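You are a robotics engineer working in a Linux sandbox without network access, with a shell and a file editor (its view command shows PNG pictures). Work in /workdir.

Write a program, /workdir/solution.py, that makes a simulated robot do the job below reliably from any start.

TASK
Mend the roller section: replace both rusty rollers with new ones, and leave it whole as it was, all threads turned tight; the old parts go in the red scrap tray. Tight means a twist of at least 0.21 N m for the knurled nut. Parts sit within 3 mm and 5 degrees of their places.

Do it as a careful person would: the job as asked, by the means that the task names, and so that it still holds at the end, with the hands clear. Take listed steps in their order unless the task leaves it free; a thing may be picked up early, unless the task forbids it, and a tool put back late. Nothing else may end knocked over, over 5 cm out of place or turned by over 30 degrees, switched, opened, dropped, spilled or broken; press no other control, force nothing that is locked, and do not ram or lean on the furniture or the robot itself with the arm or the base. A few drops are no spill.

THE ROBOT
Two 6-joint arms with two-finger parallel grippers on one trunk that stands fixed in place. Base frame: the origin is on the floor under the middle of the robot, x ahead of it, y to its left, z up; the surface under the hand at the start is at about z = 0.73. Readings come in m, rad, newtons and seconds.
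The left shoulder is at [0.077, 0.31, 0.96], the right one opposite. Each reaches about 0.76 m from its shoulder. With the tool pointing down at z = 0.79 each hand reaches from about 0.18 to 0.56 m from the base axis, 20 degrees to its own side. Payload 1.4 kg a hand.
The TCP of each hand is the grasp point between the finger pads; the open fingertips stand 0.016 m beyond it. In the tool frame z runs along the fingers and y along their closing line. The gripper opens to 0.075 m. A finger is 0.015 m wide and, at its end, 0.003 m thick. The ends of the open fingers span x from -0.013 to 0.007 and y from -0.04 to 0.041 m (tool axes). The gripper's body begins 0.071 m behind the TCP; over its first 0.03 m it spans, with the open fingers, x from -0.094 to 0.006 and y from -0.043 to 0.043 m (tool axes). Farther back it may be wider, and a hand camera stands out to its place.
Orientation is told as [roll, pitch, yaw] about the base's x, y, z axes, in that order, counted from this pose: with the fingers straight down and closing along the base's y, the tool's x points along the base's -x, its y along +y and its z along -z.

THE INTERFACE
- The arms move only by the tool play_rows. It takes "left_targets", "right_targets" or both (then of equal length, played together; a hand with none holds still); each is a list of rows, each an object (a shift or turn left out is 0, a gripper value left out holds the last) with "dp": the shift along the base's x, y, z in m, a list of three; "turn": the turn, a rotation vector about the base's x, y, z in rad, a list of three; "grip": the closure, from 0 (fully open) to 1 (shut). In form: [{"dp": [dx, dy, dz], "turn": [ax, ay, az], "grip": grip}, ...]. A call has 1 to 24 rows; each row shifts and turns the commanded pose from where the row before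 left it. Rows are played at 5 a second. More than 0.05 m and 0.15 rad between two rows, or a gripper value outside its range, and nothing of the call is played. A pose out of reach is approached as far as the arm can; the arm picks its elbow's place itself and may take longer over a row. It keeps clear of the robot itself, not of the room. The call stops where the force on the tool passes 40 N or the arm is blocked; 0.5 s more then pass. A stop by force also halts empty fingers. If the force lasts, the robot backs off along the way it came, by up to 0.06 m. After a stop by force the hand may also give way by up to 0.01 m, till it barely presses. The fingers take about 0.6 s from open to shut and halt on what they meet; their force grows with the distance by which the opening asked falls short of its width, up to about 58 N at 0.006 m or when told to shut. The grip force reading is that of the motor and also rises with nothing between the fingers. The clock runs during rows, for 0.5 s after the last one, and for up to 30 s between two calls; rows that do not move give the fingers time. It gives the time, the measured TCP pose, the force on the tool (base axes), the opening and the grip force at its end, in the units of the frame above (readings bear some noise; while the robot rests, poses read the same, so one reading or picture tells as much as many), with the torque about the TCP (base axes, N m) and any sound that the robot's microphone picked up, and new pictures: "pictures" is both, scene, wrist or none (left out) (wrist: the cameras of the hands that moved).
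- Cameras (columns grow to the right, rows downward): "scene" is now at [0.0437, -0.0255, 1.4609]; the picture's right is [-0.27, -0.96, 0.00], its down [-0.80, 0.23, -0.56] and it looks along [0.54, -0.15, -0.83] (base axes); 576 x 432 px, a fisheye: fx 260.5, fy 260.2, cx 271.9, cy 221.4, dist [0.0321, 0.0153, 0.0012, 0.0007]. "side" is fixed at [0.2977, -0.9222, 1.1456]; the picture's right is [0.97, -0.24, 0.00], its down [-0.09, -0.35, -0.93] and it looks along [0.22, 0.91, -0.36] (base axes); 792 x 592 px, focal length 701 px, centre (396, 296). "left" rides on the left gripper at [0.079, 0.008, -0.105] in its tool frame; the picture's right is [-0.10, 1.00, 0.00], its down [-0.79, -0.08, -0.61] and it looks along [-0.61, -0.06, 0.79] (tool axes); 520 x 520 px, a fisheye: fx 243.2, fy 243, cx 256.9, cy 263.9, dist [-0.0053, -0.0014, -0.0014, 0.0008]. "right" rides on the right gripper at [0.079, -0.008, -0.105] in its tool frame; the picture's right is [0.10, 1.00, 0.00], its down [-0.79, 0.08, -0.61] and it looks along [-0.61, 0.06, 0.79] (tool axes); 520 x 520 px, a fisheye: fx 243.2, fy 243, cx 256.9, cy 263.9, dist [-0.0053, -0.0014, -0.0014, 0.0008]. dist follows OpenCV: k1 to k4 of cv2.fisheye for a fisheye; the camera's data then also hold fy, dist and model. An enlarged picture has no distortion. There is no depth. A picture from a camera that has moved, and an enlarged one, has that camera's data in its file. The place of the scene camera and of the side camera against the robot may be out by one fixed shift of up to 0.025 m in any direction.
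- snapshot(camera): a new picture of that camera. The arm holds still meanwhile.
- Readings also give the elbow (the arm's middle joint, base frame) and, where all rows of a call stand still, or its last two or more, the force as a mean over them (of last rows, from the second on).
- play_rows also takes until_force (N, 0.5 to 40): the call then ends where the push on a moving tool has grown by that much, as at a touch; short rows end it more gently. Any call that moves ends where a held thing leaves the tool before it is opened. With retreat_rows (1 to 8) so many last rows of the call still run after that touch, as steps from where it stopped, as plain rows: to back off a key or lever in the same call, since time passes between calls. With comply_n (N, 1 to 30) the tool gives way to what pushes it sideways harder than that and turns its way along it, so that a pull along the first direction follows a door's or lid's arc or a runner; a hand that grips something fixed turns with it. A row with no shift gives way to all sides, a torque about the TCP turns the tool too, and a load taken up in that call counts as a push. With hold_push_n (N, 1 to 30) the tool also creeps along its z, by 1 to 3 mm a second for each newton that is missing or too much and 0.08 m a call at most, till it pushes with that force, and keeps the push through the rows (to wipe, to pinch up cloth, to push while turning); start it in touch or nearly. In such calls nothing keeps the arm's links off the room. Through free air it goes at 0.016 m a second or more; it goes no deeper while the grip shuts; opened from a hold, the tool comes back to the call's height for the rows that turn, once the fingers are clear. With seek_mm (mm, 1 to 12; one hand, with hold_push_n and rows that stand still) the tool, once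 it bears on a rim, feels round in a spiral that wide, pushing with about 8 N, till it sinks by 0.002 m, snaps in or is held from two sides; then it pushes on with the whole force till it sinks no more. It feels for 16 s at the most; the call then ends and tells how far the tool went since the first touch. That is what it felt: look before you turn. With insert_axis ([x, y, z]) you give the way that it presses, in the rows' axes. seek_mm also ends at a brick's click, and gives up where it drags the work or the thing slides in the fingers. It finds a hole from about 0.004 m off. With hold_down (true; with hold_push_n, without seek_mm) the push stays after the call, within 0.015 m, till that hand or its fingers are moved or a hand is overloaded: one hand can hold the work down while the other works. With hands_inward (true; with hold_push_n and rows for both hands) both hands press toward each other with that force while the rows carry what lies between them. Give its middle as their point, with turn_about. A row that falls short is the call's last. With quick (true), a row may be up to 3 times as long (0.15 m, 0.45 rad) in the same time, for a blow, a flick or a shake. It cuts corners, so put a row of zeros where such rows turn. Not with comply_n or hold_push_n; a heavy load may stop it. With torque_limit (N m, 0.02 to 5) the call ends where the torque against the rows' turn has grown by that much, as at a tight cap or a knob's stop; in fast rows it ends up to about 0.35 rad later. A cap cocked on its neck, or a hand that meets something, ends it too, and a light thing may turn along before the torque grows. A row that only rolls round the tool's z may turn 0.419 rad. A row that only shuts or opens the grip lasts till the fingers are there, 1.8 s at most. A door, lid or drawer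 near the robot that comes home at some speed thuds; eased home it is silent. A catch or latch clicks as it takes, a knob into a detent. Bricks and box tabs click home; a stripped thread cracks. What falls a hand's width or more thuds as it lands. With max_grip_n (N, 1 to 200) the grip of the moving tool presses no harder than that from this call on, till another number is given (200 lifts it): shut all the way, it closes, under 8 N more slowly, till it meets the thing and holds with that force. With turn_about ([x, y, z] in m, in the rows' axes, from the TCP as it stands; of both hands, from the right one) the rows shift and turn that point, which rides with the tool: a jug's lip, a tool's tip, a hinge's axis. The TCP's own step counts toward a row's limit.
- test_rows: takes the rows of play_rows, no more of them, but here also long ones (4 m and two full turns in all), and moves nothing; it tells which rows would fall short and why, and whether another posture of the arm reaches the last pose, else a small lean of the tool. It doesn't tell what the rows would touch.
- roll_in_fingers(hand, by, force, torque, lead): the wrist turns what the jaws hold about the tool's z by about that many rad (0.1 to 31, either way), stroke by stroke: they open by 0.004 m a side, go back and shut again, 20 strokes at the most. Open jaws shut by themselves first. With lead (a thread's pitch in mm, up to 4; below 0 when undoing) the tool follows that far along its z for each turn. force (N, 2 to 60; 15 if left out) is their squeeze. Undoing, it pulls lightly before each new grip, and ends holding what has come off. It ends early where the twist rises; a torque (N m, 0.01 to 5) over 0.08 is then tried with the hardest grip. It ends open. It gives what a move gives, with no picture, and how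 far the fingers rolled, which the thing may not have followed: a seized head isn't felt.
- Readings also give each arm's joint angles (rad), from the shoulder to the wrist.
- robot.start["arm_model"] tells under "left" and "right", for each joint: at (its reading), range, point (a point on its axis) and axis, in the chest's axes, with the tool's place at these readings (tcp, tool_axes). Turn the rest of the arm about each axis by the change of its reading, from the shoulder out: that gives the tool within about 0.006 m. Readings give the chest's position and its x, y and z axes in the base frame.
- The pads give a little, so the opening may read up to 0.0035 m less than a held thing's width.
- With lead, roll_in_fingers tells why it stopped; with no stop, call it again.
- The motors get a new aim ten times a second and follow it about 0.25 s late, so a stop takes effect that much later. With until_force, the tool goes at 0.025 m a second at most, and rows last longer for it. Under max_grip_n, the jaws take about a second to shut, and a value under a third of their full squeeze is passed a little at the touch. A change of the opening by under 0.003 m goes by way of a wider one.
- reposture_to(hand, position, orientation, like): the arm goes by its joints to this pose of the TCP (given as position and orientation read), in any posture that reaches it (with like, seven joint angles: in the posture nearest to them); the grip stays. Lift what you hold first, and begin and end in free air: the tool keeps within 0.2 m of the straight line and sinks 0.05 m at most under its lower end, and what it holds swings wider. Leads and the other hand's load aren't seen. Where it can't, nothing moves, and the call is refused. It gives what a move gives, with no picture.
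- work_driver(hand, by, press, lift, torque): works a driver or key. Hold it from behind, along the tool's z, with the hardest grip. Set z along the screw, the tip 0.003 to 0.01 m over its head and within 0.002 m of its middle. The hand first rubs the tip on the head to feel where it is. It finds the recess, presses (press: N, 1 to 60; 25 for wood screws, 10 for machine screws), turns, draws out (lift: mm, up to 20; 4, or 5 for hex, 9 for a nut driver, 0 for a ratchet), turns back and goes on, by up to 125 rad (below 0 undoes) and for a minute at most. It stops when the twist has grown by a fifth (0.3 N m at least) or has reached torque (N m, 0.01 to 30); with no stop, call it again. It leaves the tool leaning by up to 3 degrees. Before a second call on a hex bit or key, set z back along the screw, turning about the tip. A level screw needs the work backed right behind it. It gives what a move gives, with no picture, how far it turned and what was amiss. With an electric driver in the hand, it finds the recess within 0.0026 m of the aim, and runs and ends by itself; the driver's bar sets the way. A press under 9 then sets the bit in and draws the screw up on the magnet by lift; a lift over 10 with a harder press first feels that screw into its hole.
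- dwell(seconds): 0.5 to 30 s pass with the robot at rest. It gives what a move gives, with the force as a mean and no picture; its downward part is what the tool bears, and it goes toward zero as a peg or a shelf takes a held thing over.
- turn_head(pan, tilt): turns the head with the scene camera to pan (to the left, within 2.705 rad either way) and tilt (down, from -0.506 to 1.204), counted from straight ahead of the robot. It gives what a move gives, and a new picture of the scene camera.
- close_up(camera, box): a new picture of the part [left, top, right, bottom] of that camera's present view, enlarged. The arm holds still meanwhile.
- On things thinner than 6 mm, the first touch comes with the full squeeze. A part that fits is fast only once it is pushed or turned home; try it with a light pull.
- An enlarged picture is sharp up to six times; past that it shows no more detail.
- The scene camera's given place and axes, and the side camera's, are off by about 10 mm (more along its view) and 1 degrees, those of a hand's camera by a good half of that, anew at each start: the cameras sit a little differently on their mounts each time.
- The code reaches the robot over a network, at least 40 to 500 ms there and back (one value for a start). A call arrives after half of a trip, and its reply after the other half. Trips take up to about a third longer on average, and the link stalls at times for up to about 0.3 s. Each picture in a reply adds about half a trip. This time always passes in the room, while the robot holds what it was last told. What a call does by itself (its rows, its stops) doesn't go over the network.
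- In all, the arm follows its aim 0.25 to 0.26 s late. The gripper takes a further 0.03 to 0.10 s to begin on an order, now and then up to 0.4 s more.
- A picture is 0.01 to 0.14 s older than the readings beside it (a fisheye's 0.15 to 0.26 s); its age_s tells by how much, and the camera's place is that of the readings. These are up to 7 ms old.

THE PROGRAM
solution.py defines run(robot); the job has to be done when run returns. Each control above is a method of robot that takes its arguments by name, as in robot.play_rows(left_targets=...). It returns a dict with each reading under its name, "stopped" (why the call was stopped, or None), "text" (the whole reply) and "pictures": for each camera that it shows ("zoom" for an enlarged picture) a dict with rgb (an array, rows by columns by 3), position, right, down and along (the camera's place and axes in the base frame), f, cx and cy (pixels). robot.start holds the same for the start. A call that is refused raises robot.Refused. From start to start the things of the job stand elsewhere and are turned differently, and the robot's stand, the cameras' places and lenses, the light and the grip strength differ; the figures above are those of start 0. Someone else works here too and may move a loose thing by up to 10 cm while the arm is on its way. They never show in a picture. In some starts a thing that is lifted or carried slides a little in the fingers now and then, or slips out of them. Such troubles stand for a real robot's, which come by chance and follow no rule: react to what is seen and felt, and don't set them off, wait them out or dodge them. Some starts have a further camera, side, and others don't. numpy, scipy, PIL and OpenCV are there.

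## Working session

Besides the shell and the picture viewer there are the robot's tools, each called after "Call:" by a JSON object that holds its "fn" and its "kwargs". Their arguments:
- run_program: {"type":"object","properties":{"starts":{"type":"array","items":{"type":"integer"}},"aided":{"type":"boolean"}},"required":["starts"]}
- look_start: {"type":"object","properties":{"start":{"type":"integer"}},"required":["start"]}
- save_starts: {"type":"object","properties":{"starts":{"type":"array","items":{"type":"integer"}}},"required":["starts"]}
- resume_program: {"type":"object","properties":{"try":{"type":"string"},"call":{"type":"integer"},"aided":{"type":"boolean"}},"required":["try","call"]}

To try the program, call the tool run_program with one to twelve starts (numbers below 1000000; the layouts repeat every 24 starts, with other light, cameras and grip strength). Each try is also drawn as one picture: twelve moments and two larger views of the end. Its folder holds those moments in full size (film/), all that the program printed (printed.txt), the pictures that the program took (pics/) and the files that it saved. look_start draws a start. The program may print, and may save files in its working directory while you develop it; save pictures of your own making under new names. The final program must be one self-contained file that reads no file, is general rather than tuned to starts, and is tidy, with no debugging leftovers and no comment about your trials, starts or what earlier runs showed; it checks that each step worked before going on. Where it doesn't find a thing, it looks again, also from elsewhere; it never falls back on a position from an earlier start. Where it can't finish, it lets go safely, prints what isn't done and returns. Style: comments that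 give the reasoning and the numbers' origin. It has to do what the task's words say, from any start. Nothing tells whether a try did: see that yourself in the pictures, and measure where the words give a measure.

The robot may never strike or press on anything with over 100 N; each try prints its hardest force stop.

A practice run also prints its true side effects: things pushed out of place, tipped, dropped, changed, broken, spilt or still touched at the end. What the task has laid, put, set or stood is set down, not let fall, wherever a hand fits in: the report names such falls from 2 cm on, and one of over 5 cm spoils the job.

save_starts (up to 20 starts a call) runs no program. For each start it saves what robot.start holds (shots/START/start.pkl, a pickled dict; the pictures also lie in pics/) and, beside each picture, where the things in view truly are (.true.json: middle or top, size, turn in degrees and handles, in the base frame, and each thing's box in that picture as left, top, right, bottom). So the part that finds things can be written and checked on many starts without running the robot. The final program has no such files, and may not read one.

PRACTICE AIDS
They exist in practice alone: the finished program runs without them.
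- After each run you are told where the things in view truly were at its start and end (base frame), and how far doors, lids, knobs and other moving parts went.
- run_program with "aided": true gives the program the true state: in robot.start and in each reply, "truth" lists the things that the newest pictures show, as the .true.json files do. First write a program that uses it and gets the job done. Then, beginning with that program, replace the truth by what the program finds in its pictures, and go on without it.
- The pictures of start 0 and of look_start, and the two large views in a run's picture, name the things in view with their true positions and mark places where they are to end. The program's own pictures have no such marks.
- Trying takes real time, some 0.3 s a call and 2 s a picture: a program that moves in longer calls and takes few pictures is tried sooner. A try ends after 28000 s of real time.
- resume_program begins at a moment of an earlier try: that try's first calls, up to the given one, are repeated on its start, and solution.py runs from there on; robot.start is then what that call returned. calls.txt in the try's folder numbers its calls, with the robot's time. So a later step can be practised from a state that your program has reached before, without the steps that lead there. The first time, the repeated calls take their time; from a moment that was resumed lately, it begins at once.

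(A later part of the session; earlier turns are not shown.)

```bash
cd /workdir; cat src/p50_plan* src/p55_nut*
```

```text
# The empty hand comes and goes along its own axis over this length, from where its camera sees the thing well.
BACK = pose((0, 0, -0.05))


def raised(T, height):
    return pose(height * Z) @ T


def squared(T, across):
    """The pose T, turned the least that lays its y axis along a line."""
    turn = np.cross(T[:3, 1], across) * np.sign(T[:3, 1] @ across)
    return moved(T, np.r_[0, 0, 0, turn / np.sinc(np.arcsin(min(np.linalg.norm(turn), 1)) / np.pi)])


def reach_cost(arm, *ways):
    """How near the joints come to their ends in any of these like arrays of tool poses; infinite if too near."""
    room = np.min([arm.chain.room(arm.cal.postures(way.reshape(-1, 4, 4))) for way in ways], 0)
    # The margin leaves room for the dead bands and for a change of the calibration.
    return np.where(room.min(1) > 0.05, 3 * np.exp(-room / 0.15).sum(1), np.inf).reshape(ways[0].shape[:-2])


def crowding(widths, obstacles, *ways):
    """How near the hand comes to the obstacles, at any of some openings, in any of these like arrays of tool poses."""
    balls = np.unique(np.vstack([hand_balls(width) for width in widths]), axis=0)
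    gap = np.min([clearance(way.reshape(-1, 4, 4), balls, obstacles) for way in ways], 0)
    return np.where(gap > 0.001, (0.003 / np.maximum(gap, 0.001)) ** 2, np.inf).reshape(ways[0].shape[:-2])


def strain(arm, poses, grip, obstacles, cost=0.0, batch=900):
    """Adds to `cost` how awkward each tool pose is, with the ways into it and out of it. In each row of poses the
    most promising are tried against the obstacles, a batch at a time, only until one of them is clear. Poses
    like one in which the hand has failed before cost more, so that a new try goes another way."""
    for T in arm.shunned:
        cost = cost + 2.5 * np.exp(-(((poses - T) * (2, 2, 2, 50)) ** 2).sum((-2, -1)))
    slant = np.arccos(np.clip(-poses[..., 2, 2], -1, 1))
    cost = cost + slant ** 2 + reach_cost(arm, poses, raised(poses, grip.lift), poses @ BACK)
    rank = np.argsort(np.argsort(cost, -1), -1) // batch
    total = np.full(cost.shape, np.inf)
    for turn in range(8):
        tried = np.isfinite(cost) & (rank == turn) & np.isinf(total.min(-1, keepdims=True))
        some = poses[tried]
        total[tried] = cost[tried] + crowding(grip.widths, obstacles, some, raised(some, grip.lift), some @ BACK)
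    return total


def best_holds(arm, grip, here, costs, there, obstacles):
    """For each pose `there`, the cost of the best hold that serves it and one of the poses `here`, which have
    their own `costs`, and the tool's pose at the latter."""
    here, costs = variants(grip, here, costs)
    poses = here @ grip.holds[:, None]
    travel = 0.1 * np.abs(arm.cal.postures(poses.reshape(-1, 4, 4)) - arm.q).sum(1).reshape(poses.shape[:2])
    cost = strain(arm, poses, grip, obstacles, grip.costs[:, None] + costs + travel, 14)
    poses, cost = poses[np.arange(len(poses)), cost.argmin(1)], cost.min(1)
    kept = np.argsort(cost)[:max(8, 100000 // (len(there) * len(grip.alike)))]
    far = (there[:, None, None] @ grip.alike[:, None] @ grip.holds[kept]).reshape(len(there), -1, 4, 4)
    cost = np.add.outer(grip.alike_costs, cost[kept]).ravel()
    total = strain(arm, far, grip, obstacles, cost, max(4, 1500 // len(there)))
    return total.min(1), poses[kept[total.argmin(1) % len(kept)]]


def variants(grip, poses, costs):
    """All the poses that come to the same as these, with their costs."""
    return (poses[:, None] @ grip.alike).reshape(-1, 4, 4), np.add.outer(costs, grip.alike_costs).ravel()


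def misfit(part):
    """How far a part is from its home, as a share of the 3 mm and 5 degrees allowed."""
    if part.kind is BAR:
        # A picture is less sure of a bar's place than its pins are: it is home if both ends are down around them.
        off = apply(part.T, (-PIN_V * X, PIN_V * X)) - apply(part.home, (-PIN_V * X, PIN_V * X))
        return np.abs(off @ part.home[:3, :3] / (0.006, 0.003, 0.005)).max()
    axis = 2 if part.kind is NUT else 0
    angle = np.arcsin(min(1, np.linalg.norm(np.cross(part.T[:3, axis], part.home[:3, axis]))))
    return max(np.linalg.norm(part.T[:3, 3] - part.home[:3, 3]) / 0.003, np.degrees(angle) / 5)


def apart(T, thing):
    """How far a thing's middle or its ends are from where the pose T would put them, either way round."""
    skew = np.linalg.norm(np.cross(T[:3, 0], thing.T[:3, 0])) * (thing.kind is not NUT)
    return np.linalg.norm(T[:3, 3] - thing.T[:3, 3]) + skew * thing.high[0]


def spots(thing, mat, obstacles, step, turn):
    """Poses in which a thing can lie on the free mat, `step` m and `turn` degrees apart, with a cost for each."""
    grip = thing.kind.grip
    every = max(1, round(step / mat.cell))
    places = mat.points[::every, ::every][mat.space[::every, ::every] > 0.02] + thing.kind.rest * Z
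    turns = np.radians(np.arange(-90, 90, turn)) if grip.span > 0.05 else [0.0]
    poses = np.concatenate([np.tile(turned(Z * (heading(thing.T[:3, 0]) + a)), (len(places), 1, 1)) for a in turns])
    poses[:, :3, 3] = np.tile(places, (len(turns), 1))
    centres = poses[:, None, :3, 3] + poses[:, None, :3, 0] * grip.balls[:, :1]
    room = (mat.room(centres) - grip.balls[:, 3]).min(1)
    poses, room = poses[room > 0.01], room[room > 0.01]
    room = np.minimum(room, clearance(poses, grip.balls, [b for b in obstacles if b is not ROOM], 0.06))
    poses, room = poses[room > 0.01], room[room > 0.01]
    return poses, (0.025 / room) ** 2


def tray_places(arms, tray, obstacles, first):
    """Poses for a roller on the tray's floor. For the `first`, the cost is that of the best place it leaves."""
    grip = ROLLER_GRIP
    poses = np.array([tray.T @ pose((x, y, 0.0235), rot(Z * yaw)) for x in (-0.013, 0, 0.013)
                      for y in np.linspace(-0.04, 0.04, 7) for yaw in (-0.15, 0, 0.15)])
    poses = poses[clearance(raised(poses, 0.004), grip.balls, obstacles) > 0.003]
    costs = 0.01 / clearance(raised(poses, 0.015), grip.balls, obstacles)
    if first:
        tools = (poses[:, None, None] @ grip.alike[:, None] @ grip.holds).reshape(len(poses), -1, 4, 4)
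        cost = np.min([strain(arm, tools, grip, obstacles, np.tile(grip.costs, len(grip.alike)), 25) for arm in arms], 0)
        place, _ = able = np.nonzero(np.isfinite(cost))
        for i, T in enumerate(poses):
            there = [Thing(OLD_ROLLER, T)]
            apart = (clearance(poses, grip.balls, there) > 0.008)[place]
            left = cost[able][apart] + crowding([grip.opening + 0.004], there, tools[able][apart])
            costs[i] += min(left.min(initial=np.inf), 30)
    return poses, costs - costs.min(initial=np.inf)


def turning(arm, centre, obstacles):
    """The best way for this arm to turn a nut on its stud: a merit, the hold, and the run of headings (rad)."""
    headings = heading(centre - arm.chain.base) + np.radians(np.arange(-150, 151, 5))
    nuts = np.array([pose(centre, rot(Z * a)) for a in headings])
    best = -np.inf, None, None
    for grasp, cost in zip(NUT_GRIP.holds, NUT_GRIP.costs):
        ways = nuts @ grasp, raised(nuts @ grasp, 0.024)
        awkward = reach_cost(arm, *ways) + crowding(NUT_GRIP.widths, obstacles, *ways)
        for first, last in np.flatnonzero(np.diff(np.r_[0, awkward < 3.5, 0])).reshape(-1, 2):
            merit = min(last - first - 1, 36) / 8 - cost - 2 * np.median(awkward[first:last])
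            if last - first > 8 and merit > best[0]:
                best = merit, grasp, (headings[first], headings[last - 1])
    return best


def vantage(arm, point, swing, obstacles):
    """A tool pose from which the hand's camera looks at a point, turned by `swing` against the line from the
    shoulder; the nearest that is easy to reach."""
    toward = heading(point - arm.chain.base)
    poses, costs = [], []
    for back in np.arange(0, 0.5, 0.04):
        for height in (0.15, 0.19, 0.23):
            for lean in (0.0, 0.35):
                for share in (1.0, 0.5):
                    place = point * (1, 1, 0) - back * rot(Z * toward) @ X + (TABLE_Z + height) * Z
                    poses.append(pose(place, tool_axes(toward + share * swing, lean)))
                    # The camera looks 37 degrees ahead of the fingers; the best view lies just beyond them.
                    seen = unit(apply(inv(poses[-1] @ arm.cal.mount), point))
                    costs.append(6 * back + 8 * height + 2 * (1 - share) + 3 * np.sum((seen[:2] - (0, -0.1)) ** 2))
    poses = np.array(poses)
    cost = costs + reach_cost(arm, poses) + 100 * crowding([FULL_OPENING], obstacles, poses)
    return poses[cost.argmin()] if np.isfinite(cost.min()) else None


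def lifted(arm, q, rise):
    """A posture with the tool higher up; an outstretched arm can only rise if it also draws back."""
    T = arm.cal.tool(q)
    out = (T[:3, 3] - arm.chain.base) * (1, 1, 0)
    T[:3, 3] += rise * Z - unit(out) * np.clip(np.linalg.norm(out) - 0.38, 0, rise)
    return np.clip(arm.cal.postures(T[None])[0], *(arm.chain.limits + [[0.06], [-0.06]]))


def route(arm, goal, width, obstacles):
    """Postures, one for each row, that take the arm and its load to a posture: straight by its joints if that
    keeps clear of the obstacles, else over them."""
    balls = hand_balls(width)
    if arm.held:
        load = arm.held.kind.grip.balls
        balls = np.vstack([balls, np.column_stack([apply(arm.grasp, load[:, :3]), load[:, 3]])])

    # Someone may have put a loose thing anywhere on the table, so ways stay above the tallest of them.
    obstacles = obstacles and [*obstacles, Body(ROOM.solids[:1], pose(0.03 * Z))]
    best = -np.inf, None
    for rise in (0, 0.025, 0.05, 0.08, 0.12, 0.17):
        corners = [arm.q, lifted(arm, arm.q, rise), lifted(arm, goal, rise), goal] if rise else [arm.q, goal]
        postures = []
        for a, b in zip(corners, corners[1:]):
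            # These steps keep the tool under about 0.2 m and 0.6 rad a second.
            count = 1 + int(np.max(np.abs(b - a) / (0.07, 0.07, 0.09, 0.11, 0.11, 0.12)))
            postures += [a + (b - a) * (i + 1) / count for i in range(count)]
        poses = np.array([arm.tool] + [arm.cal.tool(q) for q in postures])
        gaps = clearance(poses, balls, obstacles)
        ends = [0.7 * gaps[i] + 0.3 * np.linalg.norm(poses[:, :3, 3] - poses[i, :3, 3], axis=1) for i in (0, -1)]
        spare = np.min((gaps - np.minimum(np.minimum(*ends), 0.022))[1:-1], initial=1)
        if spare > best[0]:
            best = spare, postures
        if spare >= 0:
            break
    return best[1]


# The studs are M8 with the standard pitch; a nut is free once it has risen by 7.5 mm.
THREAD_PITCH = 0.00125
THREAD_TURNS = 6
# The twist grows by about 0.9 N m for each radian past the seat. The joints' friction adds up to 0.15 N m to its
# reading, so this reading leaves a good margin over the 0.21 N m asked for.
TIGHT_READING = 0.37


class Wrench:
    """Turns a nut about its stud, stroke by stroke, within a window of headings."""

    def __init__(self, arm, nut, grasp, window):
        self.arm, self.nut, self.grasp = arm, nut, grasp
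        self.first, self.last = window
        self.middle = np.mean(window)
        self.centre, self.turns = nut.home[:3, 3].copy(), 0.0
        self.gauge()

    def gauge(self):
        """Takes the number of turns that the nut is off its seat from its height."""
        self.turns = np.clip((self.nut.T[2, 3] - self.nut.home[2, 3]) / THREAD_PITCH, 0, THREAD_TURNS)

    def nut_at(self, angle, turns):
        return pose(self.centre + np.clip(turns, 0, THREAD_TURNS) * THREAD_PITCH * Z, rot(Z * angle))

    @property
    def angle(self):
        return self.middle + wrap(heading((self.arm.tool @ inv(self.grasp))[:3, 0]) - self.middle)

    def arc(self, end, pitched, sink=0.0):
        """Postures from here to a heading, which follow the thread if `pitched`. A leaning hand swings the whole
        arm, so it takes smaller steps."""
        start, step = self.angle, 0.36 / (1 + 2 * np.arccos(-self.grasp[2, 2]))
        poses = np.array([self.nut_at(a, self.turns + pitched * (a - start) / (2 * np.pi)) @ self.grasp
                          for a in np.linspace(start, end, 2 + int(abs(end - start) / step))])
        poses[1:, 2, 3] -= sink
        return [self.arm.cal.angles(T) for T in poses]

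    def swing(self, end):
        """Opens the fingers and takes them around the knob to a heading. The knob is 14 mm high and a pad 13 mm
        wide, so they must end up within 4 mm of their place."""
        postures = self.arc(end, False)
        self.arm.follow(postures[:1] * 2 + postures, 1, NUT_GRIP.opening, free=False, quick=True)
        self.arm.settle(self.nut_at(end, self.turns) @ self.grasp, 0.004, 0.0)

    def stroke(self, end, sink=0.0):
        """Grips the knob and turns the hand to a heading. A nut that is tight slips in the fingers."""
        start, postures = self.angle, self.arc(end, True, sink)
        wait = 3 if self.arm.width > NUT_GRIP.size + 0.003 else 0
        self.arm.follow([self.arm.posture] * wait + postures[1:], 2, 0.0, free=False, quick=True)
        self.turns += (self.angle - start) / (2 * np.pi)
        self.nut.T = self.nut_at(0, self.turns)
        if not NUT_GRIP.fits(self.arm.width):
            raise Setback("the fingers lost the nut")

    def comes_off(self):
        """A light pull: the soft arm gives 5 to 25 N if the nut stays. If it comes, the hand now carries it."""
        arm = self.arm
        arm.rest()
        before = arm.tool
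        for T in (raised(before, 0.022), before):
            arm.glide(T, 0.04, free=False, rest=1)
            arm.rest()
            if arm.tool[2, 3] - before[2, 3] > 0.006:
                self.nut.T, self.nut.seated = arm.tool @ inv(self.grasp), False
                arm.carry(self.nut)
                return True
        return False

    def undo(self):
        """Unscrews the nut. Near the thread's end the fingers open only after a pull has shown that it holds, and
        the strokes end in the middle of the window, where the arm is the least outstretched."""
        loose = THREAD_TURNS - 0.5
        while self.turns < 2 * THREAD_TURNS:
            self.swing(self.first)
            self.stroke(self.last if self.turns + (self.last - self.first) / (2 * np.pi) < loose else self.middle)
            if self.turns > loose and self.comes_off():
                return
        raise Setback("the nut does not come off")

    def twist(self):
        return self.arm.reply[self.arm.name + "_torque"][2]

    def do_up(self):
        """Runs the nut down, pressing a little at first so that it catches the thread. Its last turn goes in small
        steps, since fingers that turn on around a tight knob soon roll off it."""
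        while self.turns > -2:
            if self.turns > 1.1:
                self.stroke(max(self.first, self.angle - 2 * np.pi * (self.turns - 1)),
                            sink=0.004 * (self.turns > THREAD_TURNS - 1.2))
            while self.turns <= 1.1 and self.angle > self.first + 0.1:
                self.stroke(max(self.first, self.angle - 0.2))
                if self.twist() > TIGHT_READING:
                    self.arm.rest()
                    if self.twist() > TIGHT_READING:
                        return
            self.swing(self.last)
        raise Setback("the nut does not get tight")
```

```bash
cd /workdir; cat src/p58_bench*
```

```text
class GiveUp(Exception):
    """A step can't be done."""


class Bench:
    """What is known of the things on the table, and the looking that keeps it true."""

    # The square of the table that the arms can reach.
    MIDDLE, HALF = np.array([0.45, 0.08]), 0.7

    def __init__(self, robot):
        self.robot = robot
        self.arms = [Arm(robot, name) for name in ("right", "left")]
        self.out = list(self.arms)
        self.fixtures, self.things, self.spares, self.reserved = [ROOM], [], [], {}
        self.frame, self.mat = None, None
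        self.scene_fix = np.eye(4)
        self.setbacks = 0

    def bodies(self, *without):
        return [b for b in self.fixtures + [t for t in self.things if not t.lost] if b not in without]

    def all_of(self, kind):
        return [t for t in self.things if t.kind is kind]

    def varied(self, choices):
        """The choices in an order that changes with each setback, so that a new try looks from elsewhere."""
        return np.roll(choices, -self.setbacks)

    def travel(self, arm, q, width=None):
        run_up = arm.run_up(q)
        arm.follow(route(arm, run_up[0], max(arm.width, width or 0), self.bodies(arm.held)) + run_up[1:], width=width)

    def stow(self, arm):
        """Swings an arm out to its own side, where it is clear of the other one and of the scene camera's view."""
        if arm in self.out:
            yaw = np.sign(arm.chain.base[1]) * np.radians(75)
            place = arm.chain.base + rot(Z * yaw) @ (0.33, 0, 0.08)
            self.travel(arm, arm.cal.angles(pose(place, tool_axes(yaw, 0.26))))
            self.out.remove(arm)

    def go(self, arm, T, width=None):
        """Takes a tool to a pose over the table; only one arm is there at a time."""
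        for other in self.arms:
            if other is not arm:
                self.stow(other)
        self.out = [arm]
        self.travel(arm, arm.cal.angles(T), width)

    def enlarged(self, whole, points):
        pixels = whole.project(points)
        corners = np.clip([pixels.min(0), pixels.max(0)], 0, np.array(whole.rgb.shape[1::-1]) - 1).astype(int)
        view = View(self.robot.close_up(camera="scene", box=corners.ravel().tolist())["pictures"]["zoom"])
        view.T = self.scene_fix @ view.T
        return view

    def scene(self):
        """The whole table from the head, and enlarged views of its right, middle and left."""
        for arm in self.arms:
            self.stow(arm)
        whole = View(self.robot.turn_head(pan=float(self.varied((0.1, -0.1, 0.3))[0]), tilt=1.0)["pictures"]["scene"])
        whole.T = self.scene_fix @ whole.T
        return [whole] + [self.enlarged(whole, [(x, y, TABLE_Z) for x in (0.15, 0.45, 0.8) for y in ys])
                          for ys in ((-0.65, -0.15), (-0.25, 0.3), (0.2, 0.8))]

    def find_section(self, views):
        """Finds the section by its yellow bars. That it stands level on the table also corrects the scene camera."""
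        score, F = TopView(views, TABLE_Z + 0.06, self.MIDDLE, self.HALF).matches(FRAME_PATTERN, HALF_TURN, 1)[0]
        F[2, 3] = TABLE_Z
        if F[:2, 0] @ F[:2, 3] < 0:
            F = F @ turned(Z * np.pi)
        view = self.enlarged(views[0], apply(F, [(u, v, 0.03) for u in (-0.16, 0.16) for v in (-0.22, 0.22)]))
        fixed = [Body(frame_solids(), F)] + [Thing(BAR, F @ seat, True) for seat in BAR_SEATS]
        motion, share, _ = fit(view, fixed, [], F[:3, 3], spread((0.012, 0.012, 0.015), (1, 1, 2)))
        F = motion @ F
        rust = [colour_share(view, Thing(OLD_ROLLER, F @ seat), []) for seat in ROLLER_SEATS]
        if score < 0.35 or share < 0.4 or sorted(rust)[2] < 0.3:
            raise Setback("the roller section was not found")
        parts = [Thing(OLD_ROLLER if r >= sorted(rust)[2] else NEW_ROLLER, F @ seat, True)
                 for r, seat in zip(rust, ROLLER_SEATS)]
        parts += [Thing(kind, F @ seat, True) for kind, seats in ((BAR, BAR_SEATS), (NUT, NUT_SEATS)) for seat in seats]
        frame = Body(frame_solids(), F)
        motion = fit(view, [frame, *parts], [], F[:3, 3], spread(0.005, 1), np.zeros(6))[0]
        F = motion @ F
        level = moved(np.eye(4), np.r_[0, 0, 0, np.cross(F[:3, 2], Z)], view.T[:3, 3])
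        level = raised(level, TABLE_Z - apply(level, F[:3, 3])[2])
        for body in (frame, *parts):
            body.home = body.T = level @ motion @ body.T
        for each in views:
            each.T = level @ each.T
        self.scene_fix, self.frame = level @ self.scene_fix, frame
        self.fixtures, self.things = [ROOM, frame], parts

    def survey(self):
        views = self.scene()
        self.find_section(views)
        self.mat = Mat(views, self.MIDDLE, self.HALF)
        # The leaflet stands behind the section and faces the robot; it is only an obstacle.
        top = TopView(views, TABLE_Z, apply(self.frame.T, (0.18, 0, 0)), 0.4, self.bodies(ROOM))
        score, T = top.matches(LEAFLET_PATTERN, heading(self.frame.T[:3, 0]) + np.radians(np.arange(-24, 25, 3)), 1)[0]
        if score > 0.3:
            self.fixtures.append(Body(leaflet_solids(), T))
        loose = [Thing(kind, self.frame.T, lost=True) for kind in (TRAY, CRADLE, NEW_ROLLER, NEW_ROLLER)]
        self.things += loose
        self.spares = loose[2:]
        # Spares cover a part of their cradle and are raised by it, so these get a second look.
        for thing in loose + loose[1:]:
            self.spot(thing, views, self.MIDDLE, self.HALF)
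        self.mat.survey(self.bodies(ROOM))

    def others(self, thing):
        """What may hide a thing in a picture."""
        return self.bodies(thing, ROOM) + [arm.body() for arm in self.out]

    def empty_seats(self, thing):
        """The places in the section that such a thing fits and that no other one fills."""
        seats = {NUT_GRIP: NUT_SEATS, BAR_GRIP: BAR_SEATS, ROLLER_GRIP: ROLLER_SEATS}.get(thing.kind.grip, [])
        taken = [t.T[:3, 3] for t in self.things if t.kind.grip is thing.kind.grip and t is not thing and not t.lost]
        return [T for T in (self.frame.T @ seat for seat in seats)
                if all(np.linalg.norm(place - T[:3, 3]) > 0.02 for place in taken)]

    def beneath(self, thing):
        """What a thing may lie in; a nut would not show in the black cradle."""
        return [t for t in self.things if t.kind.bed and t is not thing and not t.lost
                and (t.kind, thing.kind) != (CRADLE, NUT)]

    def hunt(self, thing, views, centre, half):
        beneath = self.beneath(thing)
        known = [body for body in self.others(thing) if body not in beneath]
        T, share = hunt(views, thing.kind, known, beneath, centre, half, self.mat)
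        # A thing that looks the same both ways round has most likely turned the lesser way.
        return (T @ turned(Z * np.pi) if T is not None and T[:3, 0] @ thing.T[:3, 0] < 0 else T), share

    def spot(self, thing, views, centre, half):
        """Hunts for a thing in these views; True if it was found."""
        T = self.hunt(thing, views, centre, half)[0]
        if T is not None:
            thing.T, thing.lost = T, False
        return T is not None

    def seated_sighting(self, view, thing):
        """A part's pose and share of edges if the view shows it in one of its seats, or above that on the stud or
        the pins; else None and 0."""
        best = None, 0.0
        for seat in self.empty_seats(thing):
            for height in {NUT: [0.003], BAR: [0, PIN_TOP - RAIL_TOP]}.get(thing.kind, [0]):
                T, share = refine(view, Thing(thing.kind, raised(seat, height)), self.others(thing),
                                  ON_STUD if thing.kind is NUT else None)
                if share > max(best[1], 0.6) and np.all(np.abs(T[:3, 3] - seat[:3, 3]) < (0.004, 0.004, 0.013)):
                    best = T, share
        return best

    def spot_seated(self, thing, view):
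        T = self.seated_sighting(view, thing)[0]
        if T is not None:
            thing.T, thing.lost, thing.seated = T, False, thing.kind is NUT
        return T is not None

    def look(self, arm, mount=False):
        """A picture from a hand. The section, where it shows, corrects the arm's calibration."""
        view = arm.look()
        if mount and not arm.learn_mount(view):
            raise Setback("the fingers were not seen")
        section = [self.frame] + [t for t in self.things if t.seated]
        view.placed = arm.learn_pose(view, section, self.bodies(ROOM, *section))
        return view

    def look_at(self, point, swing, arm=None, mount=False):
        arm = arm or self.nearest_arm(point)
        T = vantage(arm, point, swing, self.bodies())
        if T is None:
            raise Setback("there is no place to look from")
        self.go(arm, T, FULL_OPENING)
        return self.look(arm, mount)

    def calibrate(self, arm):
        """Views of the section from three sides tell the arm's errors apart, and may show what it hid before."""
        arm.cal = Calibration(arm.chain, arm.cal.mount)
        for i, swing in enumerate(self.varied((0.0, 0.9, -0.9))):
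            view = self.look_at(self.frame.T[:3, 3], swing, arm, i == 0)
            if not view.placed:
                raise Setback(f"the {arm.name} hand's camera did not find the section")
            for thing in self.things:
                if thing.lost and thing.kind is not CRADLE and i > 0:
                    self.spot(thing, [view], self.frame.T[:3, 3], 0.35)

    def nearest_arm(self, point):
        return min(self.arms, key=lambda arm: np.linalg.norm(point - arm.chain.base))

    def sighting(self, view, thing):
        """A thing's pose in a hand's view, or None, and the share of its edges found there. A loose thing may
        have been moved by a hand's width."""
        T, share = refine(view, thing, self.others(thing), ON_STUD if thing.seated and thing.kind is NUT else None)
        best = T if share else None, share
        if thing.kind is BAR and not thing.seated and np.linalg.norm(thing.T[:3, 3] - thing.home[:3, 3]) < 0.03:
            best = max(best, self.seated_sighting(view, thing), key=lambda option: option[1])
        if best[1] < 0.7 and not thing.seated:
            other = self.hunt(thing, [view], thing.T[:3, 3], 0.28)
            if other[0] is not None and other[1] >= 1.1 * best[1]:
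                best = other
        return best

    def locate(self, view, thing):
        T = self.sighting(view, thing)[0]
        if T is None:
            thing.lost, thing.seated = True, False
            raise Setback(f"the {thing.kind.name} is not where it was")
        thing.T = T

    def changes(self, view, point, but):
        """Whether the view shows that one of the loose things around a point has been moved, which is noted.
        Things that are half hidden or seen at under 25 degrees are too easily mistaken, and are left as they are."""
        changed = False
        for thing in self.things:
            sight = thing.T[:3, 3] - view.T[:3, 3]
            if thing is but or thing.seated or thing.lost or np.linalg.norm(thing.T[:3, 3] - point) > 0.25:
                continue
            if unit(sight)[2] < -0.42 and len(showing(view, thing, self.others(thing))) > 120:
                T, share = self.sighting(view, thing)
                # A fit is the less exact the farther off the thing is, and the cradle's edges are faint.
                doubt = 0.004 + 0.05 * np.linalg.norm(sight) + 0.005 * (thing.kind is CRADLE)
                if share > 0.65 and apart(T, thing) > doubt and np.linalg.norm(T[:3, 3] - thing.T[:3, 3]) < 0.14:
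                    thing.T, changed = T, True
        return changed

    def search(self, thing):
        """Looks for a thing if it is lost: around its last place, from the head, then all over the mat."""
        def found_near(point, swing):
            view = self.look_at(point, swing)
            return self.spot_seated(thing, view) or self.spot(thing, [view], point, 0.35)

        if not thing.lost or any(found_near(thing.T[:3, 3], swing) for swing in self.varied((0.0, 0.8, -0.8))):
            return
        if self.spot(thing, self.scene(), self.MIDDLE, self.HALF):
            return
        places = [apply(self.frame.T, (u, v, 0)) for v in (-0.4, -0.15, 0.15, 0.4) for u in (-0.15, 0.1)]
        if not any(found_near(place, 0.0) for place in places):
            raise GiveUp(f"a {thing.kind.name} could not be found")

    def check_grasp(self, arm):
        """Measures how the held thing sits in the fingers, and returns the view. The fingers keep it centred and
        square between them; it has slid only if a wider search fits clearly better than its last place does."""
        thing, view = arm.held, self.look(arm)
        tool, others = arm.tool, self.others(thing)
        thing.T = squared(thing.T, tool[:3, 1])
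        thing.T = pose(-tool[:3, 1] * apply(inv(tool), thing.T[:3, 3])[1]) @ thing.T
        best = np.eye(4), 0.0
        for scale, first, margin in ((0.5, np.zeros(6), 0), (1, None, 0.06), (2.5, None, 0.12)):
            root = scale * spread(*thing.kind.grip.slide, tool) + spread(0.0006, 0.4, tool)
            root[:3] += np.cross(root[3:].T, thing.T[:3, 3] - tool[:3, 3]).T
            motion, share, _ = fit(view, [thing], others, thing.T[:3, 3], root, first)
            if share - margin > best[1]:
                best = motion, share - margin
            if best[1] > 0.8:
                break
        if best[1] < 0.35:
            raise Setback(f"the {thing.kind.name} does not show in the fingers as it should")
        thing.T = best[0] @ thing.T
        arm.carry(thing)
        return view
```

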